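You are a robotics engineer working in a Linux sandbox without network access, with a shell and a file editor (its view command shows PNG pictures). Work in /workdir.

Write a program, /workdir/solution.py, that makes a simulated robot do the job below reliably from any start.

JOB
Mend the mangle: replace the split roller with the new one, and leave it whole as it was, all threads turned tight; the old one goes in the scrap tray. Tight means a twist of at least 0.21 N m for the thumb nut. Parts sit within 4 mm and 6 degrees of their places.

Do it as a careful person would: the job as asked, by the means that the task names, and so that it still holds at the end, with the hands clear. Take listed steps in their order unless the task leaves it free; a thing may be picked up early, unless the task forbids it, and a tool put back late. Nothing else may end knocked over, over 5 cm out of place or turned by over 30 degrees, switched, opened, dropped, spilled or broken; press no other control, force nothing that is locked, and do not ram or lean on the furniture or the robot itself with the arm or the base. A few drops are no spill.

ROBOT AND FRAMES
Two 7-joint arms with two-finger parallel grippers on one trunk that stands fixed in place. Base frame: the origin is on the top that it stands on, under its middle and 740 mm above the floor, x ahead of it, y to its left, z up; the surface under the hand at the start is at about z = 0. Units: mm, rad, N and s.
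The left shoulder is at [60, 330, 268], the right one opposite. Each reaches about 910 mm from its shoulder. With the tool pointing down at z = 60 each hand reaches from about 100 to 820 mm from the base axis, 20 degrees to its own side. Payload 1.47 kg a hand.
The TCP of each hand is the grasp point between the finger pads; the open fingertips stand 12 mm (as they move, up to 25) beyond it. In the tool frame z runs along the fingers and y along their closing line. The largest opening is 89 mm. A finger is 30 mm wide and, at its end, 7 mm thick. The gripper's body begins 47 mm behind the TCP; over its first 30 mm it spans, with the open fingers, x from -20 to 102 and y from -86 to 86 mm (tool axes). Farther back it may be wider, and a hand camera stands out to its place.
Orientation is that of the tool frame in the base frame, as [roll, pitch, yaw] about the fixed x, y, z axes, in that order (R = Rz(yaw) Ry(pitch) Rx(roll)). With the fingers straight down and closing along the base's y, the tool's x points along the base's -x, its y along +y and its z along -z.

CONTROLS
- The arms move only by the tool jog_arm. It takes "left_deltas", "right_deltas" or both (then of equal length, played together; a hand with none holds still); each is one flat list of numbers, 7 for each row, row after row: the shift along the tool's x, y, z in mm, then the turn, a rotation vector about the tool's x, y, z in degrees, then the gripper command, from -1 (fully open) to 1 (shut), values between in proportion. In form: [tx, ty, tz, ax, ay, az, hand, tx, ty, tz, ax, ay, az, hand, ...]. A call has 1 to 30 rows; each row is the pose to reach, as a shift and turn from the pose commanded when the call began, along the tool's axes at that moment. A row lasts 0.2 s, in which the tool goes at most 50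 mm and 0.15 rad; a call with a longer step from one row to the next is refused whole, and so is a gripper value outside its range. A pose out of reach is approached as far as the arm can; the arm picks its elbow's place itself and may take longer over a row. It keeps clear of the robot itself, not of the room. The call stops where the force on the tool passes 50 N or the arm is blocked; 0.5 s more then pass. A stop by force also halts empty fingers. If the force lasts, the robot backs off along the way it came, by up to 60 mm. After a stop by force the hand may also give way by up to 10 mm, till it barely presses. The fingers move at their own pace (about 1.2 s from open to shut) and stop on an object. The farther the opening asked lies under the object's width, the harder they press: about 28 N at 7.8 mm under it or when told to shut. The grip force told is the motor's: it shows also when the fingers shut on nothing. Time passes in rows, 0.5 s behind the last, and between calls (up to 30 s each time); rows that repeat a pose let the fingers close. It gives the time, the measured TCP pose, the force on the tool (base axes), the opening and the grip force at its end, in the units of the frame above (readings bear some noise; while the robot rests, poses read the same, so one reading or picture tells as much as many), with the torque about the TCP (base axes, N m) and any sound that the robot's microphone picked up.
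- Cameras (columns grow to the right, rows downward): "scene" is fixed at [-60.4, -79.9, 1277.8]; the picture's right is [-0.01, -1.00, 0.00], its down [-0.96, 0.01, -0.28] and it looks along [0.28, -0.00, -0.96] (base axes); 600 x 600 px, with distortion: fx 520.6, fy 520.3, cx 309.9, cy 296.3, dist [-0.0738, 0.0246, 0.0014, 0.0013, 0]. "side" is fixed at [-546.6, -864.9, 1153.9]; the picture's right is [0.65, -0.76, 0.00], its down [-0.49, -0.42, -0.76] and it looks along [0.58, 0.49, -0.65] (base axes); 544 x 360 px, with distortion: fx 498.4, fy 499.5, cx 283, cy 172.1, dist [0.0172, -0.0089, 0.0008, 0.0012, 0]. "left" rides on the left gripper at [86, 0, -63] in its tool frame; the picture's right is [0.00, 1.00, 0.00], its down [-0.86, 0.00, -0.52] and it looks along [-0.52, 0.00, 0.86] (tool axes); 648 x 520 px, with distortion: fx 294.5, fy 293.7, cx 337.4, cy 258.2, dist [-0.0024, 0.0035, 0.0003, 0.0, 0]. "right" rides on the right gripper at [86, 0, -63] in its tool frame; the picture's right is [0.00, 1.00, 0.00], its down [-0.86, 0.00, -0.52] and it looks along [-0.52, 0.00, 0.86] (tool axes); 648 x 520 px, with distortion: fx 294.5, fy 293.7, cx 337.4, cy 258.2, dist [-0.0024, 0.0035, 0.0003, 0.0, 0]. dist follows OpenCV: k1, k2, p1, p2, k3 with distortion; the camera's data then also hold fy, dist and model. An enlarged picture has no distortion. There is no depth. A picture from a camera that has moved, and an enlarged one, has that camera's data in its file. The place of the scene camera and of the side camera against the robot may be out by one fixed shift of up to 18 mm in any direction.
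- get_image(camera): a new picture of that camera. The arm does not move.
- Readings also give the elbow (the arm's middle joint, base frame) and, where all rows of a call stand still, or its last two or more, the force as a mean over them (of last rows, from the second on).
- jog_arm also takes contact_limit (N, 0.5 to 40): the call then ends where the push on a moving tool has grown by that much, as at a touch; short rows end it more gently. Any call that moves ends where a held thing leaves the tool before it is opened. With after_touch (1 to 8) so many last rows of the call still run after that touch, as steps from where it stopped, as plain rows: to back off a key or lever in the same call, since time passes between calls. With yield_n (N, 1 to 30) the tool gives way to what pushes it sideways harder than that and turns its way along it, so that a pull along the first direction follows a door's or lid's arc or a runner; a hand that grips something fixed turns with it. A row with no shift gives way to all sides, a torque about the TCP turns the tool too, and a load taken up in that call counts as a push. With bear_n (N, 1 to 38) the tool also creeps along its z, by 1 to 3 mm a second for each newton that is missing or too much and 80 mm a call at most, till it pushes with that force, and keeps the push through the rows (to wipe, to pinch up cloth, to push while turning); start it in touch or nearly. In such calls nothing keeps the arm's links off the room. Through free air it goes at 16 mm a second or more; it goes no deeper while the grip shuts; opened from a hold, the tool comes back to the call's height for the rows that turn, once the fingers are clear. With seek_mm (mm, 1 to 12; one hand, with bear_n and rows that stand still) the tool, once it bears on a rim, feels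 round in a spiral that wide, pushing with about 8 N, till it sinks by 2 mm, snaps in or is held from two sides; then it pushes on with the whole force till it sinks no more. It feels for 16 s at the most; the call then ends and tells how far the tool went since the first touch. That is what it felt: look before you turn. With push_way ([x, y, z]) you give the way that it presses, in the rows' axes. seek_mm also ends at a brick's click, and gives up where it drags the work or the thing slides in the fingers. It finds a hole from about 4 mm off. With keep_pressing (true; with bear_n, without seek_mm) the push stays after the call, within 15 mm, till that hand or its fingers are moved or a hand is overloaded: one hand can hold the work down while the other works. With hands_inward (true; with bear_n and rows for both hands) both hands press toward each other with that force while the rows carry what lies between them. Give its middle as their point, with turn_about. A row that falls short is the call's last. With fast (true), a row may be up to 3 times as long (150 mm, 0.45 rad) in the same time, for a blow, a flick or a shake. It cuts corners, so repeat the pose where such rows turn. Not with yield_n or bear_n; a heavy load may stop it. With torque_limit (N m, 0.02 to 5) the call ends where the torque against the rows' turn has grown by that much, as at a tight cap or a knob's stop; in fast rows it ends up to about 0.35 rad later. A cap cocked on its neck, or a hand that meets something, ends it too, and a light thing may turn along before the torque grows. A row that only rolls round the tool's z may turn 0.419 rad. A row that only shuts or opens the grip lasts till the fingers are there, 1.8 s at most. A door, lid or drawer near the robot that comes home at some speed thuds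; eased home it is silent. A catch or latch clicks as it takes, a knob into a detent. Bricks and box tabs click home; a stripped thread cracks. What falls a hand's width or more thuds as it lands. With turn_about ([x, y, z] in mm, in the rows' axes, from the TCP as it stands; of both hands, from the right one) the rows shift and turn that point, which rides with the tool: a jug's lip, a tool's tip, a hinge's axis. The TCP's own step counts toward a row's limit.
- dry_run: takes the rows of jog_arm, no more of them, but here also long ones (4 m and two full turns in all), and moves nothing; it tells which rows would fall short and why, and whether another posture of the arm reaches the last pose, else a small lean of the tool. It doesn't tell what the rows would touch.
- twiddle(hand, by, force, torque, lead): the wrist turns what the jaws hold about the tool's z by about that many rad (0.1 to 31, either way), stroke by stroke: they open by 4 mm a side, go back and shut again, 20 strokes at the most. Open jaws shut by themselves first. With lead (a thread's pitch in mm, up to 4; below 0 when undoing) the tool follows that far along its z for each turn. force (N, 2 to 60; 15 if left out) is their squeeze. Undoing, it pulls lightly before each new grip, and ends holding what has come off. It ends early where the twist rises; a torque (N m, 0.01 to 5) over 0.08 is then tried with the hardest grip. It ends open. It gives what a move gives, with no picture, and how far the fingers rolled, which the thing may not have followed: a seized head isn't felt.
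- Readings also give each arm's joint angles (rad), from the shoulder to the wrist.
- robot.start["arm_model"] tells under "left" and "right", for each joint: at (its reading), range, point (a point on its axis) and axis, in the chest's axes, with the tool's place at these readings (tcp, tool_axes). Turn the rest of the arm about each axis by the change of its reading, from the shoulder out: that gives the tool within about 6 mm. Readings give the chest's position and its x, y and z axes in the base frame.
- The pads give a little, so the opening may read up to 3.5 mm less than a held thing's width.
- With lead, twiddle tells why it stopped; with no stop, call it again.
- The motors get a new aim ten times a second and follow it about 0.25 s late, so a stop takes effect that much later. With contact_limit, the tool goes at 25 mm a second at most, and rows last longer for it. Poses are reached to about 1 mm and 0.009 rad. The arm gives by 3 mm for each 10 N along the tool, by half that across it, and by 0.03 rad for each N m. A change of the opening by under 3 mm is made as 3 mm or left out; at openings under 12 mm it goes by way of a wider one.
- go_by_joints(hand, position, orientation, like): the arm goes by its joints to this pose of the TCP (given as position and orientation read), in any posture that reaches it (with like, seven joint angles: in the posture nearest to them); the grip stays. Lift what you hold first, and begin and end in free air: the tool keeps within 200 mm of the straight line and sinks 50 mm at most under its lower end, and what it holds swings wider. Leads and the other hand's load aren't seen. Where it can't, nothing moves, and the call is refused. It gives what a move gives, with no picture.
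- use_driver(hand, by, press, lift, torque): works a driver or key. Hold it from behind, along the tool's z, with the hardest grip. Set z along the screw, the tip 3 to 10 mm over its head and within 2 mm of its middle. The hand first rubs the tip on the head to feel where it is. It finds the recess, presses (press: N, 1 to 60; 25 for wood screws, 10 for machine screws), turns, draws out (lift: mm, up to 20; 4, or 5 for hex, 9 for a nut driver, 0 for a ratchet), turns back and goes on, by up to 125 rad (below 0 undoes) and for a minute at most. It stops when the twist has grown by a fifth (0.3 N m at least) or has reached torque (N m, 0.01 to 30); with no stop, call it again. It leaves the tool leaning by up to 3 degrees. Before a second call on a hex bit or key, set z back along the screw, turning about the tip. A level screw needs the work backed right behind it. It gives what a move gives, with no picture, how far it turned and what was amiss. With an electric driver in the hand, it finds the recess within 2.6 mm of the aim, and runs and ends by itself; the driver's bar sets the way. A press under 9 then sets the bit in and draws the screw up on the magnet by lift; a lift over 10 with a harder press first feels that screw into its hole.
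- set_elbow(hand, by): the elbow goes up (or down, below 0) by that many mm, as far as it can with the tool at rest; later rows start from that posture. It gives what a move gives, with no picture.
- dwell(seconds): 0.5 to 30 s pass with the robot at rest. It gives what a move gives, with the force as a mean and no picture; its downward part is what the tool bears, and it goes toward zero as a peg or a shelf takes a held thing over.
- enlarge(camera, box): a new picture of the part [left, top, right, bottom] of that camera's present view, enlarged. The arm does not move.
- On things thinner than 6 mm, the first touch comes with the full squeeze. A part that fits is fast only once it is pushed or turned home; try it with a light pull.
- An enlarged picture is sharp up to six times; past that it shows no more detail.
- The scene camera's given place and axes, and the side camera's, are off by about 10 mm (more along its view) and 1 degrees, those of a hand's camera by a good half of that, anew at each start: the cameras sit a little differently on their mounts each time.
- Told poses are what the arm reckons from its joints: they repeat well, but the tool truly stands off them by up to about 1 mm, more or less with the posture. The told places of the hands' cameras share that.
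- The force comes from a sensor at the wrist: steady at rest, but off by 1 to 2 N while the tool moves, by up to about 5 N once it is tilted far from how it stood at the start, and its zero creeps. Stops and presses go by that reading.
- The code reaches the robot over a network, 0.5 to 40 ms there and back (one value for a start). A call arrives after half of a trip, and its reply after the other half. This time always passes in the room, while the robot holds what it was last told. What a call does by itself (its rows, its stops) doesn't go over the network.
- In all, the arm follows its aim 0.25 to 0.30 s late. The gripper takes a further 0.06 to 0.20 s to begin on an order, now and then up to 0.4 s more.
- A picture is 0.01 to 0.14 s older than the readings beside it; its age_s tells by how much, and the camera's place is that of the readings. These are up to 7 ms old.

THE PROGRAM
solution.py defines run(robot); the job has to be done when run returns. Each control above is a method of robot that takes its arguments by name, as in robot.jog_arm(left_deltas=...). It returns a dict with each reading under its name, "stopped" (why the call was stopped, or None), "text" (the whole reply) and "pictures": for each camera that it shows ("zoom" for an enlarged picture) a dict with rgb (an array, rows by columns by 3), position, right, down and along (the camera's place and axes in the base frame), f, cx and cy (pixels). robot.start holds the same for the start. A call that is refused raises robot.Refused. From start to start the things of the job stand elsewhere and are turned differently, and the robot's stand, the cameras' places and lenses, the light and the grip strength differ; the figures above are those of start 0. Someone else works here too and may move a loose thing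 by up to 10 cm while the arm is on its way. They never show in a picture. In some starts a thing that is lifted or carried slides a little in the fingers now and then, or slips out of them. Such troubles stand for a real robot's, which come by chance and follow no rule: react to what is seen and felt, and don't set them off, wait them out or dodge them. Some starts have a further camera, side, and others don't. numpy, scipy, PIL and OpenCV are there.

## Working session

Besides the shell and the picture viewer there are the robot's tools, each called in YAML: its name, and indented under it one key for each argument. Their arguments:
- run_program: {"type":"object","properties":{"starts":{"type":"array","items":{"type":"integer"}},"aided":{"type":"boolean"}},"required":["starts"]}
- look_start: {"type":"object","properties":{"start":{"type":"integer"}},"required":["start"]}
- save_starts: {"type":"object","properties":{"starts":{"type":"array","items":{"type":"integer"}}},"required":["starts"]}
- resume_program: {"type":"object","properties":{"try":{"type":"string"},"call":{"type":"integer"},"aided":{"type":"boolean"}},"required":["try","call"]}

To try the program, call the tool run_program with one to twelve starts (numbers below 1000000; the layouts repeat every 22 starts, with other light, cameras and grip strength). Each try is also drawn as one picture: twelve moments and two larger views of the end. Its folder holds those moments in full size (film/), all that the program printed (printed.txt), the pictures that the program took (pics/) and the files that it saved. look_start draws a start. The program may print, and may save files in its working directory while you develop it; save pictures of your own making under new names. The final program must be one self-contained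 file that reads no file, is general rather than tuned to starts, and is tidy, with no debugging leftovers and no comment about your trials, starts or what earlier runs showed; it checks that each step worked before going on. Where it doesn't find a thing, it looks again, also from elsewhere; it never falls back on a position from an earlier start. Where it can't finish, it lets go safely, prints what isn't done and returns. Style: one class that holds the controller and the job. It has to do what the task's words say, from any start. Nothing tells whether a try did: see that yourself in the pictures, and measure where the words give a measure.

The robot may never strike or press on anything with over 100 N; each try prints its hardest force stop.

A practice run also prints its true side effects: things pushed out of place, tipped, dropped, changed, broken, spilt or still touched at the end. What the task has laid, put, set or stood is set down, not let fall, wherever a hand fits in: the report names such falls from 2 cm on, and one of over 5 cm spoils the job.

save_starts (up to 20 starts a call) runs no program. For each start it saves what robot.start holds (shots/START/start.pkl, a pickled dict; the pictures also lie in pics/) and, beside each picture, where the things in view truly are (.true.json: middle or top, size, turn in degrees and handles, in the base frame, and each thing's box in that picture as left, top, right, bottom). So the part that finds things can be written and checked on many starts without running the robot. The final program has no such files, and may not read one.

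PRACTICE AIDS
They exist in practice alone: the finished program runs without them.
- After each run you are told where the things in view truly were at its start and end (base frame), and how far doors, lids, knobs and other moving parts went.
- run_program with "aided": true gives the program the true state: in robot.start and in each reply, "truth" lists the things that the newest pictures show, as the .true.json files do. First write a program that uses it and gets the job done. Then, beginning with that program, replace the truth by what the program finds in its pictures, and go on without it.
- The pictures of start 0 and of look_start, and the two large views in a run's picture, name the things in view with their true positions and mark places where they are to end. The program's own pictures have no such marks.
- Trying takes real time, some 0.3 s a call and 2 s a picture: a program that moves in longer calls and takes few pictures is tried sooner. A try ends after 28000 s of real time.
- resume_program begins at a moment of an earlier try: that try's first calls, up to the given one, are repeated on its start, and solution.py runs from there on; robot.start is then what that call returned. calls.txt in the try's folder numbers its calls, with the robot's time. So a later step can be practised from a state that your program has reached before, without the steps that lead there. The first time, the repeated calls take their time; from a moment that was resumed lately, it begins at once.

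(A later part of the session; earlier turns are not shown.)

```bash
cd /workdir && cat src/60_mender.py | head -620
```

```text
# ------------------------------------------------------------------------------------------------ job

class Mender:
    """Controller and job. A step that fails raises RuntimeError; the part is then taken up afresh."""

    def __init__(self, robot):
        def thing(name, kind, seat=None, seated=False):
            return Record(name=name, kind=kind, form=kind.form, pose=None, seat=seat, seated=seated, turns=0.0,
                          handled=False, lost=False, upside_down=False, glimpses=[], misses=0, setbacks=[],
                          hand=None, width=None, origin=None, gripped=None, held=None)

        self.robot, self.reply = robot, robot.start
        chest = shift(*self.reply["chest position"])
        chest[:3, :3] = Rotation.from_matrix(np.array(self.reply["chest axes"]).T).as_matrix()
        self.arms = {hand: arm_of(self.reply["arm_model"][hand], chest) for hand in HANDS}
        self.mast = np.array([ball for capsule in MAST_CAPSULES for ball in balls_along(*capsule)])
        self.openings = {hand: min(self.reply[hand + "_width"], 89.0) for hand in HANDS}
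        self.waiting_poses = {hand: shift(*arm.shoulder[:2]) @ hanging(190, -250 * arm.mirror, 450, -100 * DEG * arm.mirror)
                              for hand, arm in self.arms.items()}
        self.aims = {hand: self.tool(hand) for hand in HANDS}
        self.waiting = set()

        self.frame, self.tray = thing("mangle", FRAME), thing("scrap tray", TRAY)
        self.rest, self.leaflet = thing("roller rest", REST), thing("leaflet", LEAFLET)
        self.stack = [thing(name, kind, seat, True) for name, kind, seat in STACK]
        self.old, self.new = thing("split roller", ROLLER, ROLLER_SEAT, True), thing("new roller", ROLLER, ROLLER_SEAT)
        self.old.form = roller_shape("wood")
        self.things = [self.frame, self.tray, self.rest, self.leaflet, *self.stack, self.old, self.new]

        # A Kalman filter keeps how each camera sits on its mount and where the mangle stands.
        self.mounts = {hand: inverse(self.tool(hand)) @ camera_of(self.reply["pictures"][hand]) for hand in HANDS}
        self.doubt = np.diag(np.square(([5] * 3 + [0.01] * 3) * 2 + [30, 30, 0.5, 0.001, 0.001, 0.1]))
        self.grid = grid_of(np.arange(-200, 1100, 6), np.arange(-900, 900, 6))
        self.bare = np.zeros(self.grid.shape[:2], bool)
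        self.shunned, self.last_view = [], None

    # ------------------------------------------------------------------------------------ readings

    def tool(self, hand):
        pose = shift(*self.reply[hand + "_position"])
        pose[:3, :3] = Rotation.from_euler("xyz", self.reply[hand + "_orientation"]).as_matrix()
        return pose

    def angles(self, hand):
        return np.array(self.reply[hand + "_joint angles"])

    def force(self, hand):
        return np.array(self.reply.get(hand + "_mean force", self.reply[hand + "_force"]))

    def fell_short(self):
        return "out of reach" in self.reply["text"]

    def load(self, hand):
        return next((thing for thing in self.things if thing.hand == hand), None)

    def check_load(self, hand):
        """A held part goes with its hand, unless it has left the fingers."""
        part = self.load(hand)
        if part and not part.seated:
            part.pose = self.tool(hand) @ part.held
            if self.reply[hand + "_width"] < 0.45 * part.width or "left the tool" in str(self.reply["stopped"]):
                part.hand, part.lost = None, True
                part.pose = upright(*part.pose[:2, 3], 0, heading(part.pose)) @ part.kind.rests[0]
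                raise RuntimeError(f"the {part.name} has slipped out of the fingers")

    # -------------------------------------------------------------------------------------- moving

    @staticmethod
    def deltas(hand, rows):
        """Rows of shift, turn and opening, as the robot takes them."""
        rows = np.array(rows, float)
        return {hand + "_deltas": np.c_[rows[:, :3], rows[:, 3:6] / DEG, 1 - rows[:, 6] / 44.5].ravel().tolist()}

    def rows_to(self, hand, poses):
        back, rows = inverse(self.aims[hand]), []
        for pose in poses:
            six = six_of(back @ pose)
            if rows and np.linalg.norm(six[3:] - rows[-1][3:6]) > math.pi:
                six[3:] *= 1 - 2 * math.pi / np.linalg.norm(six[3:])
            rows.append([*six, self.openings[hand]])
        return rows

    def jog(self, hand, rows, **limit):
        """Drive rows; tells whether the limit on force or torque ended them. Rows count from the pose last commanded,
        round which the readings scatter, so that pose is reckoned from the rows and only drawn towards the readings."""
        self.waiting.discard(hand)
        self.openings[hand] = rows[-1][6]
        self.reply = self.robot.jog_arm(**self.deltas(hand, rows), **limit)
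        reckoned, tool = self.aims[hand] @ pose_of(rows[-1][:6]), self.tool(hand)
        distance, angle = gap(reckoned, tool)
        lost = self.reply["stopped"] or self.fell_short() or distance > 4 or angle > 0.03
        self.aims[hand] = tool if lost else between(reckoned, tool, min(0.7, 0.25 + np.linalg.norm(rows[-1][:3]) / 500), 0.2)
        self.check_load(hand)
        if self.reply["stopped"] and not limit:
            raise RuntimeError(f"the {hand} arm was stopped: {self.reply['stopped']}")
        return bool(self.reply["stopped"])

    def drive(self, hand, poses, **limit):
        for first in range(0, len(poses), 30):
            if self.jog(hand, self.rows_to(hand, poses[first:first + 30]), **limit):
                return True
            distance, angle = gap(self.tool(hand), poses[first:first + 30][-1])
            if distance > 9 or angle > 0.1:
                raise RuntimeError(f"the {hand} arm fell short of its way")
        return False

    def drive_joints(self, hand, swing):
        """Go along evenly spaced rows of joint angles; in three stages if the tool strays far from the straight way."""
        tools = link_poses(self.arms[hand], swing)[:, 6] @ self.arms[hand].tool
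        stray = np.linalg.norm(tools[:, :3, 3] - np.linspace(*tools[[0, -1], :3, 3], len(tools)), axis=1).max()
        for index in np.linspace(0, len(swing) - 1, 4 if stray > 150 else 2, dtype=int)[1:]:
            try:
                self.reply = self.robot.go_by_joints(
                    hand=hand, position=tools[index, :3, 3].tolist(), like=swing[index].tolist(),
                    orientation=Rotation.from_matrix(tools[index, :3, :3]).as_euler("xyz").tolist())
            except self.robot.Refused as refusal:
                print(f"The {hand} arm keeps its posture: {refusal}")
                return
            self.aims[hand] = self.tool(hand)
            self.check_load(hand)

    def in_reach(self, hand, rows):
        return "fall short" not in self.robot.dry_run(**self.deltas(hand, rows))["text"]

    def move(self, hand, *goals, step=45.0, **limit):
        """Drive straight from pose to pose."""
        legs = [straight(a, b, step) for a, b in zip((self.aims[hand], *goals), goals)]
        return self.drive(hand, sum(legs, []), **limit)

    def rise(self, hand, by, **how):
        return self.move(hand, raised(self.aims[hand], by), **how)

    def grip(self, hand, opening):
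        self.jog(hand, [[0, 0, 0, 0, 0, 0, opening]])

    def give_way(self, hand, free):
        """Follow the push of a gripped part that is held fast, along the closing line, till none is left."""
        for _ in range(3):
            push = (self.force(hand) - free) @ self.tool(hand)[:3, 1]
            if abs(push) < 2.5:
                return
            self.jog(hand, [[0, np.clip(0.2 * push, -3, 3), 0, 0, 0, 0, 0]] * 2)

    def lower(self, hand, goal, beyond, limit):
        """Feel straight down to a little beyond the goal, slowly at both ends. Gives the height over the goal at
        which something was touched, or None."""
        height = self.aims[hand][2, 3] - goal[2, 3]
        heights = [height]
        while heights[-1] > -beyond:
            heights.append(max(-beyond, heights[-1] - (1.5 if heights[-1] > height - 6 or heights[-1] < 6 else 3.5)))
        stopped = self.drive(hand, [raised(goal, by) for by in heights[1:]], contact_limit=limit)
        height = self.tool(hand)[2, 3] - goal[2, 3]
        return height if stopped or height > 2 - beyond else None

    # ------------------------------------------------------------------------------------ planning

    def fixed_balls(self, hand, planned=False):
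        """The mast and the other arm, as it stands or as it will wait."""
        other = OTHER[hand]
        angles = self.angles(other)
        if planned and other not in self.waiting:
            angles = postures(self.arms[other], [self.waiting_poses[other]], 0)[0][0]
        balls = arm_balls(self.arms[other], angles, hand_balls(self.openings[other]))
        return np.r_[balls.centres, self.mast[:, :3]], np.r_[balls.radii + 12, self.mast[:, 3]]

    def room_round(self, centres, radii, *ignored):
        """How far balls are from the table and the things."""
        room = centres[..., 2] - radii
        for thing in self.things:
            if thing.pose is not None and not any(thing is other for other in ignored):
                room = np.minimum(room, room_to_boxes(centres, radii, thing.kind.boxes, thing.pose))
        return room

    def clearance(self, hand, angles, opening, ignore=None, laden=False, planned=False):
        """For rows of joint angles: the room round the hand and its load, and that round the arm and to the robot."""
        part = self.load(hand)
        load = moved(part.held, part.kind.outposts) if laden and part else np.zeros((0, 3))
        balls = arm_balls(self.arms[hand], angles, np.r_[hand_balls(opening), np.c_[load, np.full(len(load), 5)]])
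        room = self.room_round(balls.centres, balls.radii, ignore, part)
        moving, outer, inner = balls.links > 0, balls.links > 4, balls.links < 2
        to_others = room_to_balls(balls.centres[..., moving, :], balls.radii[moving], *self.fixed_balls(hand, planned))
        balls.radii[len(balls.radii) - len(load):] += 20  # the robot keeps itself clear of its links, but not its load
        to_itself = room_to_balls(balls.centres[..., outer, :], balls.radii[outer],
                                  balls.centres[..., inner, :], balls.radii[inner])
        to_things = room[..., moving & (balls.links < 6)].min(-1) - 5
        return room[..., balls.links == 6].min(-1), np.minimum(to_things, np.minimum(to_others, to_itself))

    def handiness(self, hand, chains, opening, ignore=None):
        """What it costs a hand to take up all poses of each chain; endless where it can't."""
        arm, chains = self.arms[hand], np.array(chains)
        costs = np.full(len(chains), np.inf)
        for swivel in SWIVELS:
            wanting = np.flatnonzero(costs > 1.5)
            if len(wanting):
                angles, reached = postures(arm, chains[wanting].reshape(-1, 4, 4), swivel)
                reached = reached.reshape(len(wanting), -1).all(1)
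                wanting, angles = wanting[reached], angles.reshape(len(wanting), -1, 7)[reached]
            if len(wanting):
                at_hand, at_arm = self.clearance(hand, angles, opening, ignore, planned=True)
                cost = (awkwardness(arm, angles) + crowding(at_hand - 0.5, 2) + crowding(at_arm, 25)).max(1)
                costs[wanting] = np.minimum(costs[wanting], cost)
        return costs

    def path_costs(self, hand, starts, paths, legs, ignore):
        """What it costs to drive each path and then the legs, of which the first has to lead through free air."""
        arm, part = self.arms[hand], self.load(hand)
        opening = part.width if part else self.openings[hand]
        angles, reached = follow(arm, starts, paths)
        costs = np.where(reached.all(1), [path_time(path, bool(part)) for path in paths], np.inf)
        going = np.flatnonzero(reached.all(1))
        if len(going):
            at_hand, at_arm = self.clearance(hand, angles[going], opening, laden=True)
            now_hand, now_arm = self.clearance(hand, self.angles(hand)[None], opening, laden=True)
            costs[going] += (1 + 2 * bool(part)) * crowding(at_hand.min(1) - min(6, now_hand[0] - 3), 10 if part else 20)
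            costs[going] += crowding(at_arm.min(1) - min(0, now_arm[0] - 3), 25)
            costs[going] += awkwardness(arm, angles[going]).max(1) / 2 + awkwardness(arm, angles[going, -1])
        going = np.flatnonzero(np.isfinite(costs))
        if len(going) and len(legs):
            later, reached = follow(arm, angles[going, -1], [sum(legs, [])] * len(going))
            at_hand, at_arm = self.clearance(hand, later, opening, ignore, laden=True)
            cost = crowding(at_hand[:, :len(legs[0])].min(1) - 6, 8) + crowding(at_arm.min(1), 25)
            costs[going] += np.where(reached.all(1), cost + awkwardness(arm, later).max(1), np.inf)
        return costs

    def way_to(self, hand, goal, legs=(), ignore=None):
        """The cheapest path to a pose that the robot, too, finds in reach, with its cost; endless if there is none."""
        paths = routes(self.arms[hand], self.aims[hand], goal)
        costs = self.path_costs(hand, self.angles(hand), paths, legs, ignore)
        for index in np.argsort(costs)[:np.isfinite(costs).sum()]:
            path = paths[index]
            if self.in_reach(hand, self.rows_to(hand, path[::-1 - len(path) // 24][::-1] + [leg[-1] for leg in legs])):
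                return path, costs[index]
        return [], np.inf

    def go(self, hand, goal, then=(), ignore=None):
        """Take a hand to a pose, in a posture from which it can go on through the poses then. Tells if there is a way."""
        if goal is not self.waiting_poses[hand]:
            self.step_aside(OTHER[hand])
        legs = [straight(a, b, 30) for a, b in zip([goal, *then], then)]
        path, cost = self.way_to(hand, goal, legs, ignore)
        if cost > path_time(path, bool(self.load(hand))) + 3 and self.change_posture(hand, goal, legs, ignore, cost):
            path, cost = self.way_to(hand, goal, legs, ignore)
        if path:
            self.drive(hand, [*path, goal])
        return bool(path)

    def change_posture(self, hand, goal, legs, ignore, to_beat):
        """Go by the joints, high over the table, to a posture from which a goal costs less. Tells if that was done."""
        arm, part = self.arms[hand], self.load(hand)

        def over(pose):
            offset = pose[:2, 3] - arm.shoulder[:2]
            offset *= np.clip(np.linalg.norm(offset), 220, 520) / np.linalg.norm(offset)
            return shift(*arm.shoulder[:2] + offset, max(440 if part else 370, pose[2, 3])) @ shift(*-pose[:3, 3]) @ pose

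        likes = np.array([postures(arm, [over(goal)], swivel)[0][0] for swivel in SWIVELS])
        costs = np.min([self.path_costs(hand, likes, [[over(goal), *down]] * len(likes), legs, ignore)
                        for down in sorted(routes(arm, over(goal), goal), key=len)[:4]], axis=0) + (30 if part else 4)
< truncated lines 259-379 >
..._of(thing.pose[0, 3] + steps, thing.pose[1, 3] + steps)
            allowed = np.ones(grid.shape[:2], bool)
        else:
            grid, allowed = self.grid, self.table(views)
        lying = []
        for rest in kind.rests:
            lying.append(likely_poses(views, masks, kind, form, raised(rest, 8 * (kind is ROLLER)), grid, allowed))
            yield lying[-1]
        if thing.handled:
            yield [raised(pose, 10 if is_long(kind) else 3) for poses in lying for pose in poses[:2]]
        if kind.brass:
            for spot in brass_spots(views, masks, others):
                chosen = [index for index, view in enumerate(views) if not hidden(view.pose[:3, 3], spot[None], others)[0]]
                poses = brass_poses([views[index] for index in chosen], [masks[index] for index in chosen], kind, spot)
                yield [levelled(kind, pose) for pose in poses[:6]] + poses
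        elif thing.handled:
            over = [upright(*pose[:2, 3], 0, heading(pose)) for pose in (thing.pose, self.frame.pose)]
            yield [dropped(kind, pose @ rest, others) for pose in over for rest in kind.rests]
            if len(views) > 1:
                yield leaning_poses(views, masks, marks, kind, self.frame.pose[:3, 3])

    def fits(self, thing, guess, views):
        """Fit a thing to the two views that show a guessed pose best: to both at once, but to one after the other for
        the mangle, on which the cameras are yet to be calibrated."""
        kind, (form, others) = thing.kind, self.shapes_but(thing)
        rough, fine = spreads_of(kind, guess)

        def worth(view):
            return len(visible_edges(view, form, guess, others).index) / np.linalg.norm(view.pose[:3, 3] - guess[:3, 3])

        def fitted(chosen, pose, spread):
            pivot = upright(*moved(pose, kind.middle * (thing.seat is not None)), heading(pose))
            pivot = pivot @ turn(y=-math.asin(pose[2, 0]) if is_long(kind) else 0)
            return fit_pose(chosen, form, pose, spread, pivot, others)

        ranked = sorted(views, key=worth)[-2:]
        for chosen in [[view] for view in ranked[::-1]] if kind is FRAME else [ranked]:
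            fit = fitted(chosen, guess, fine)
            if rough:
                fit = max(fit, fitted(chosen, fitted(chosen, guess, rough).pose, fine), key=lambda fit: fit.share)
            for twin in twins_of(kind, settled(kind, fit.pose)) if fit.share > 0.5 else ():
                flipped = fitted(chosen, twin, fine)
                if outdoes(flipped, fit, 0.05):
                    fit.pose, fit.share = flipped.pose, max(fit.share, flipped.share)
            fit.merit = fit.share * min(1.0, fit.count / (140 if is_long(kind) and abs(guess[2, 0]) > 0.12 else 60))
            if thing.handled and (thing.lost or thing.misses or gap(fit.pose, thing.pose)[0] > 20):
                points = moved(fit.pose, form.points)
                firm = [other for other in others if kind.brass or other[0].solids[0].colour != "brass"]
                fit.merit *= np.interp(max(intrusion(points, firm), -points[:, 2].min()), (3.5, 4.5, 8, 14), (1, 0.75, 0.72, 0.4))
            if thing.seat is not None and kind is not ROLLER and not is_at_rest(kind, guess):
                fit.merit *= 0.93 if kind is BAR or is_level(kind, fit.pose) else 0.87
            yield fit

    def table(self, views):
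        """The cells of the grid within the outline of the table, as far as it has been seen."""
        return outline_of(self.bare | self.bare_in(views)) > 0

    def bare_in(self, views):
        hits = colour_counts(views, [unhidden(view, ()) for view in views], "table", self.grid)[1]
        return cv2.morphologyEx((hits > 0).astype(np.uint8), cv2.MORPH_OPEN, np.ones((7, 7))) > 0

    def seek(self, thing, views=()):
        """Find a thing in the views, or else from other sides of its last place and from all over the table. Gives the
        views that this took."""
        views = list(views)
        if views and self.find(thing, views):
            return views
        near = [] if thing.pose is None else [(thing.pose[:3, 3] * (1, 1, 0), 340, 260)] * 3
        top = [] if thing.seat is None or not thing.handled else [(moved(self.frame.pose, (0, 0, 150)), 370, None)] * 2
        spots = ((420, 0), (330, -380), (330, 380), (150, 0), (750, 0), (100, -560), (100, 560))
        for target, height, radius in (*near, *top, *(((*spot, 0), 430, None) for spot in spots)):
            view = self.look_at(target, HANDS, views[-(3 if radius else 1):], height)
            views += [view] * (view is not None)
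            if view and self.find(thing, views, radius):
                return views
        raise RuntimeError(f"the {thing.name} isn't to be seen")

    def measure_mangle(self, view):
        """Correct the mangle's pose and the mount of a view's camera by the view. Tells whether it shows the mangle."""
        first = 6 * HANDS.index(view.hand)
        for searched in (False, True):
            if searched and not self.find(self.frame, [view], 160):
                return False
            pivot = self.frame.pose @ shift(z=180)
            lever, slopes = adjoint(inverse(pivot) @ view.pose), np.zeros((6, 18))
            slopes[:, first:first + 6], slopes[:, 12:] = -lever, np.eye(6)
            noise = lever @ np.diag(np.square([0.35] * 3 + [0.0012] * 3)) @ lever.T
            spread = np.sqrt(np.diag(slopes @ self.doubt @ slopes.T + noise)) + [2.5, 2.5, 0.5, 0.002, 0.002, 0.006]
            form, others = self.shapes_but(self.frame)
            fit = fit_pose([view], form, self.frame.pose, spread, pivot, others)
            if fit.share > (0.5 if searched else 0.62) and fit.count > 50:
                break
        else:
            return False
        miss = six_of(inverse(pivot) @ fit.pose @ shift(z=180))
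        noise += np.linalg.inv(0.1 * fit.information + np.diag((3 * spread) ** -2.0))
        self.doubt[[12, 13, 17], [12, 13, 17]] += np.square([0.1, 0.1, 0.0005])
        if miss @ np.linalg.solve(slopes @ self.doubt @ slopes.T + noise, miss) > 30:
            self.doubt[[12, 13, 17], [12, 13, 17]] += np.square([8, 8, 0.03])
        gain = self.doubt @ slopes.T @ np.linalg.inv(slopes @ self.doubt @ slopes.T + noise)
        change = gain @ miss
        self.doubt -= gain @ slopes @ self.doubt
        for hand, six in zip(HANDS, (change[:6], change[6:12])):
            self.mounts[hand] = self.mounts[hand] @ pose_of(six)
        self.put_mangle(pivot @ pose_of(change[12:]) @ shift(z=-180))
        view.pose = view.tool @ self.mounts[view.hand]
        return True

    def measure(self, thing, view):
        """Measure a thing that isn't held in a view. Tells whether the view shows it; if not, it is sought."""
        whole = self.frame if thing.seated else thing
        if self.measure_mangle(view) if whole is self.frame else self.find(thing, [view], 150):
            return True
        self.seek(whole)
        return False

    def is_flipped(self, part, flip, view):
        """Whether a view shows a part after a flip that leaves its outline almost the same."""
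        poses, others = (part.pose @ flip, part.pose), self.shapes_but(part)[1]
        return outdoes(*(fit_pose([view], part.form, pose, [0] * 6, others=others, sweep=False) for pose in poses), 0.2)

    def measure_load(self, part, view):
        """Find how a part lies in the fingers now: about as it was gripped, unless it has clearly slid."""
        tool, others, best = self.tool(part.hand), self.shapes_but(part)[1], None
        for spread in ([1.5, 0.6, 0.6, 0.006, 0.004, 0.006], [6, 0.6, 6, 0.008, 0.2, 0.006], [14, 0.6, 8, 0.008, 0.08, 0.006]):
            fit = fit_pose([view], part.form, tool @ part.gripped, spread, tool @ shift(z=part.kind.depth), others)
            if best is None or fit.share > best.share + 0.08 and fit.hits.sum() > best.hits.sum():
                best, slid = fit, best is not None
        part.lost = best.share < 0.5
        if not part.lost:
            part.pose = best.pose
            if part.kind is BLOCK and self.is_flipped(part, BLOCK_FLIP, view):
                part.pose, slid = part.pose @ BLOCK_FLIP, True
            part.held = inverse(tool) @ part.pose
            part.gripped = part.held if slid else part.gripped

    def survey(self):
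        """Find the things, calibrate both hand cameras on the mangle and map the bare table."""
        views = [self.view(hand, self.robot.start) for hand in HANDS]
        for hand in sorted(HANDS, key=lambda hand: -abs(self.tool(hand)[1, 3])):
            self.step_aside(hand)
        views += [self.look(hand) for hand in HANDS]
        self.seek(self.frame, views)
        for hand in HANDS[::-1] if self.frame.pose[1, 3] > 0 else HANDS:
            tried, good = [], 0
            while good < 3:
                view = self.look_at(moved(self.frame.pose, (0, 0, 150)), [hand], tried) if len(tried) < 7 else None
                if view is None:
                    raise RuntimeError(f"the {hand} camera can't be calibrated on the mangle")
                tried.append(view)
                good += self.measure_mangle(view)
            views += tried
        for view in views:
            view.pose = view.tool @ self.mounts[view.hand]
        self.bare = self.bare_in(views)
        try:
            self.seek(self.leaflet, views)
        except RuntimeError as snag:
            print(f"Going on: {snag}.")
        self.seek(self.tray, views)
        self.seek(self.new, views)
        self.rest.pose = upright(*self.new.pose[:2, 3], 0, heading(self.new.pose))
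        self.find(self.rest, views, 200)

    # ------------------------------------------------------------------------------ taking and putting

    def free_places(self, part, hand, rest):
        """Poses in which a part can rest on the table with room round it, with their costs."""
        free = self.bare.astype(np.uint8)
        origin = self.grid[0, 0, :2]
        for thing in self.things:
            if thing.pose is not None and thing is not part and not thing.seated:
                bounds = np.c_[thing.kind.boxes[:, 0].min(0), thing.kind.boxes[:, 1].max(0)]
                corners = moved(thing.pose, list(itertools.product(*bounds)))
                outline = cv2.convexHull(np.rint((corners[:, :2] - origin) / 6).astype(np.int32))
                cv2.fillConvexPoly(free, outline, 0)
                cv2.polylines(free, [outline], True, 0, 13 if corners[:, 2].max() > 100 else 1)
        room = cv2.distanceTransform(free, cv2.DIST_L2, 5) * 6
        spots = self.grid[::4, ::4][room[::4, ::4] > 25]
        spine = np.linspace(-120, 120, 7) if is_long(part.kind) else np.zeros(1)
        reach = np.linalg.norm(spots[:, :2] - self.arms[hand].shoulder[:2], axis=1)
        far = np.linalg.norm(spots[:, :2] - moved(self.frame.pose, part.seat[:3, 3])[:2], axis=1)
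        base = far / 110 + (np.maximum(reach - 540, 0) + np.maximum(260 - reach, 0) + np.maximum(160 - spots[:, 0], 0)) / 15
        places = []
        for yaw in heading(self.frame.pose) + np.arange(12) * 30 * DEG:
            cells = np.rint((spots[:, None, :2] + np.outer(spine, (math.cos(yaw), math.sin(yaw))) - origin) / 6).astype(int)
            cells = np.clip(cells, 0, np.array(room.shape[::-1]) - 1)
            costs = base + 4 * crowding(room[cells[..., 1], cells[..., 0]].min(1) - 12 - part.kind.boxes[:, 1, 1].max(), 60)
            for _ in range(4):
                if len(costs) and np.isfinite(costs.min()):
                    spot = spots[costs.argmin()]
                    places.append((upright(*spot[:2], 0, yaw) @ rest, costs.min()))
                    costs = np.where(np.linalg.norm(spots - spot, axis=1) < 90, np.inf, costs)
        return places

    def endings(self, part, place, hand, grip, start):
        """Where a hand can put a part that it holds with a grip, as (cost, part's pose, height to hover at), best first."""
        kind, rest = part.kind, best_rest(part.kind, grip)
        if place is None:
            ends = self.free_places(part, hand, rest)
            if part.hand and part.origin is not None:
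                ends.append((part.origin, 60.0))
        else:
            seat = place.pose @ (part.seat if place is self.frame else TRAY_SEAT)
            ends = [(pose, 0.0) for pose in same_seats(kind, seat)]
        if not ends:
            return []
        hover = 60 if place is None else 130 if place is self.tray else hover_height(kind) - part.seat[2, 3]
        chains = [[raised(pose @ grip, by) for by in (4 * (place is None), 25, hover)] for pose, _ in ends]
        for next_grip, _ in righting_grips(kind, rest)[:1] if place is None and is_toppled(kind, rest) else ():
            chains = [[backed(pose @ next_grip, 10), *chain] for chain, (pose, _) in zip(chains, ends)]
        costs = self.handiness(hand, chains, kind.width + 12, part)
        hovers = np.array([start, *(chain[-1] for chain in chains)])
        rolls = postures(self.arms[hand], hovers, 0)[0][:, 6]
        costs += np.maximum(np.linalg.norm(hovers[:, :3, 3] - start[:3, 3], axis=1) / 90, np.abs(rolls - rolls[0]) / 0.28)[1:]
        found = [(cost + extra, pose, hover) for cost, (pose, extra) in zip(costs, ends) if np.isfinite(cost)]
        return sorted(found, key=lambda ending: ending[0])

    def turning_cost(self, part, hand):
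        """About the seconds that a hand loses in changing its grip while it turns a nut."""
        grip = grips_of(NUT, False)[0][0]
        chains = [[pose @ grip] for pose in same_seats(NUT, self.frame.pose @ part.seat)]
        return 150 / (np.isfinite(self.handiness(hand, chains, NUT.width + 10, part)).sum() + 0.1)

    def holds_on(self, part, stage):
        """The holds on a part for which the fingers have room: plain ones at stage 0, tilted ones at 1, rough ones at 2."""
        kind = part.kind
        if stage < 2:
            holds = [] if part.glimpses else proper_holds(kind, part.pose, stage == 1)
        else:
            holds = [] if part.seated else rough_holds(kind, part.pose, 20 if part.glimpses else 9)
        if part.seated or not holds:
            return holds
        checks = [((hold.tool, hold.width - 6), (hold.tool, hold.opening), (backed(hold.tool, 80), hold.opening))
                  for hold in holds]
        balls = {opening: hand_balls(opening) for hold in holds for opening in (hold.width - 6, hold.opening)}
        centres = np.array([[moved(tool, balls[opening][:, :3]) for tool, opening in check] for check in checks])
        rooms = (self.room_round(centres, hand_balls(0)[:, 3], part).min(2) - (-1, 0.5, 7)).min(1)
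        holds = [hold for hold, room in zip(holds, rooms) if room > 0]
        for hold, room in zip(holds, rooms[rooms > 0]):
            hold.cost += (20 + 2 * crowding(room, 4)) * (stage == 2) + (1 + 5 * part.misses) * crowding(room, 6)
        if stage == 2:
```

```bash
cd /workdir && cat dev/sweep.sh; timeout 560 dev/sweep.sh a "0 1 5 6 7 10 12 15"
```

```text
#!/bin/bash
# usage: sweep.sh name "starts" [mock args]
n=$1; st=($2); shift; shift
cp /workdir/dev/plain.py /tmp/plain_$n.py
export PLAIN=/tmp/plain_$n.py OMP_NUM_THREADS=1 PYTHONWARNINGS=ignore
a=(); b=()
for i in "${!st[@]}"; do if (( i % 2 )); then b+=(${st[$i]}); else a+=(${st[$i]}); fi; done
python3 /workdir/dev/mock.py ${a[@]} "$@" > /tmp/sw_${n}_a.txt 2>&1 &
python3 /workdir/dev/mock.py ${b[@]} "$@" > /tmp/sw_${n}_b.txt 2>&1
wait
cat /tmp/sw_${n}_a.txt /tmp/sw_${n}_b.txt
== start 0: bad [] notes 0 sim 598 cpu 28 calls 352 pics 53 real 49 expo 164 high 0 J 0
== start 5: bad [] notes 0 sim 603 cpu 28 calls 349 pics 53 real 49 expo 217 high 16 J 0
== start 7: bad [] notes 0 sim 609 cpu 27 calls 352 pics 53 real 47 expo 196 high 0 J 0
== start 12: bad [] notes 0 sim 602 cpu 28 calls 374 pics 53 real 48 expo 155 high 0 J 0
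== start 1: bad [] notes 0 sim 567 cpu 28 calls 338 pics 53 real 49 expo 155 high 4 J 0
== start 6: bad [] notes 0 sim 605 cpu 29 calls 355 pics 56 real 51 expo 159 high 0 J 0
== start 10: bad [] notes 0 sim 591 cpu 28 calls 345 pics 53 real 48 expo 156 high 0 J 0
== start 15: bad [] notes 0 sim 611 cpu 27 calls 351 pics 53 real 47 expo 200 high 0 J 0
```

```bash
cd /workdir && sed -n 258,380p src/60_mender.py
```

```text
                        for down in sorted(routes(arm, over(goal), goal), key=len)[:4]], axis=0) + (30 if part else 4)
        up = []
        for lower in (0, 80, 160, 240) if costs.min() < to_beat else ():
            up = up or self.way_to(hand, raised(over(self.aims[hand]), -lower))[0]
        if not up:
            return False
        swings = np.linspace(follow(arm, self.angles(hand), [up])[0][0, -1], likes, 16)
        at_hand, at_arm = self.clearance(hand, swings, self.openings[hand], laden=True)
        costs += crowding(at_hand.min(0) - 20, 30) + crowding(at_arm.min(0), 25) + path_time(up, bool(part))
        if not costs.min() < to_beat:
            return False
        self.drive(hand, up)
        self.drive_joints(hand, swings[:, costs.argmin()])
        return True

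    def step_aside(self, hand):
        """Take a hand out to its own side, clear of the other one's work."""
        if hand not in self.waiting:
            if not self.go(hand, self.waiting_poses[hand]):
                raise RuntimeError(f"the {hand} arm finds no way aside")
            self.waiting.add(hand)

    def start_cost(self, hand, goal):
        """About the seconds that a hand needs to get to a pose, with those for the other one to step aside."""
        shunned = sum(30 for who, pose in self.shunned if who == hand and gap(pose, goal)[0] < 40 and gap(pose, goal)[1] < 0.2)
        return travel_time(self.tool(hand), goal) + 4 * (OTHER[hand] not in self.waiting) + shunned

    # ------------------------------------------------------------------------------------- looking

    def view(self, hand, reply):
        """The hand camera's picture in a reply, with what of the robot may be in it."""
        view = view_of(reply["pictures"][hand])
        view.hand, view.tool, view.colours = hand, self.tool(hand), colour_masks(view)
        view.pose = view.tool @ self.mounts[hand]
        view.covers = [(finger_shape(np.clip(self.reply[hand + "_width"], 0, 89)), self.tool(hand))]
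        own, (centres, radii) = arm_balls(self.arms[hand], self.angles(hand), np.zeros((0, 4))), self.fixed_balls(hand)
        view.balls = Record(centres=np.r_[own.centres[own.links < 4], centres], radii=np.r_[own.radii[own.links < 4], radii])
        self.last_view = view
        return view

    def look(self, hand):
        return self.view(hand, self.robot.get_image(camera=hand))

    def look_at(self, target, hands, earlier=(), height=370):
        """A view of a point from a handy place, from another side than the earlier views; None if there is none."""
        choices = []
        for hand, (slant, extra) in itertools.product(hands, ((0.6, 0), (1.2, 25))):
            poses = [viewpoint(target, yaw, height - 4 * extra, slant) for yaw in np.arange(12) * 30 * DEG]
            for pose, cost in zip(poses, self.handiness(hand, [[pose] for pose in poses], self.openings[hand])):
                alike = sum(max(0.0, pose[:3, 1] @ view.pose[:3, 0] + 0.3) for view in earlier)
                choices.append((cost + extra + self.start_cost(hand, pose) + 8 * alike + 30 * bool(self.load(hand)), hand, pose))
        for cost, hand, pose in sorted(choices, key=lambda choice: choice[0])[:6]:
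            if np.isfinite(cost) and self.go(hand, pose):
                return self.look(hand)
        return None

    def shapes_but(self, thing):
        """The shape that is fitted for a thing, and the other things as (shape, pose)."""
        own = [part for part in self.things if thing is self.frame and part.seated and (part.kind is BAR or not part.handled)]
        others = [(other.kind.form, other.pose) for other in self.things
                  if other.pose is not None and other is not thing and not any(other is part for part in own)]
        return joined([(thing.form, np.eye(4)), *((part.kind.form, part.seat) for part in own)]), others

    def put_mangle(self, pose):
        self.frame.pose = pose
        for part in self.things:
            if part.seated:
                part.pose = raised(pose @ part.seat, thread_height(part.turns))

    def masks_for(self, thing, view):
        """The pixels of a view in which a thing can be looked for, and those that have its colour for no known reason."""
        colour = thing.form.solids[0].colour
        around = [other for other in self.things if other.pose is not None and other is not thing]
        alike = unhidden(view, lookalikes(colour, [(other.form, other.pose) for other in around]))
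        covering = [(other.form, other.pose) for other in around if other is self.leaflet or not (
            thing.kind.brass or other is self.tray or other is self.rest or other.seated and thing is self.frame)]
        return alike * unhidden(view, covering), alike * view.colours[colour]

    def find(self, thing, views, radius=None):
        """Look for a thing in views, all over the table or within a radius of its last place. Tells if it was found.
        A brass part that is made out only by its colour keeps the views of that as its glimpses."""
        kind, others = thing.kind, self.shapes_but(thing)[1]
        views, thing.glimpses = [*thing.glimpses, *views], []
        masks, marks = zip(*(self.masks_for(thing, view) for view in views))
        best, vague = Record(merit=0.0), Record(merit=0.0)
        for number, poses in enumerate(self.guesses(thing, views, masks, marks, radius)):
            for fit in (fit for guess in poses for fit in self.fits(thing, guess, views)):
                if kind.brass:
                    shares = brass_shares(views, masks, moved(fit.pose, 0.85 * kind.outposts + 0.15 * kind.middle), others)
                    brass = sum(shares) / max(1, len(shares))
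                    if len(shares) > 1 and brass > 0.8 and brass + fit.merit > vague.merit + 0.08:
                        vague = Record(merit=brass + fit.merit, pose=fit.pose)
                    fit.merit *= min(1.0, 0.3 + brass)
                elif thing.handled:
                    marked = marked_share(views, marks, moved(fit.pose, kind.core[:80]), others)
                    fit.merit *= min(1.0, 0.4 + 1.5 * marked + 6 * max(0.0, fit.merit - 0.8))
                if fit.merit > best.merit + 0.03:
                    best = fit
            if number >= bool(radius) and best.merit > 0.8:
                break
        unmoved = best.merit and radius and not thing.lost and is_near(kind, thing.pose, best.pose, 5, 0.12)
        if best.merit < (0.5 if unmoved else 0.55 if is_long(kind) and kind is not LEAFLET else 0.62):
            if not vague.merit:
                return False
            best, thing.glimpses = vague, views[-4:]
        pose = upright(*best.pose[:2, 3], 0, heading(best.pose)) if thing.seat is None else settled(kind, best.pose)
        if kind.repeat == math.pi and tilt(pose) < 0.5 and thing.pose is not None and pose[:3, 0] @ thing.pose[:3, 0] < 0:
            pose = pose @ turn(z=math.pi)
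        thing.pose, thing.lost = pose, False
        if thing is self.frame:
            self.doubt[[12, 13, 17], [12, 13, 17]] += np.square([8, 8, 0.03])
            self.put_mangle(thing.pose)
        return True

    def guesses(self, thing, views, masks, marks, radius):
        """Lists of poses that a thing may have, the likelier ones first: where it was, lying on the table, and for
        a part also leaning on something or lying on top of it."""
        kind, (form, others) = thing.kind, self.shapes_but(thing)
        if radius:
            yield [thing.pose]
            steps = np.arange(-radius, radius + 1, 6 if is_long(kind) else 3)
            grid = grid_of(thing.pose[0, 3] + steps, thing.pose[1, 3] + steps)
            allowed = np.ones(grid.shape[:2], bool)
```

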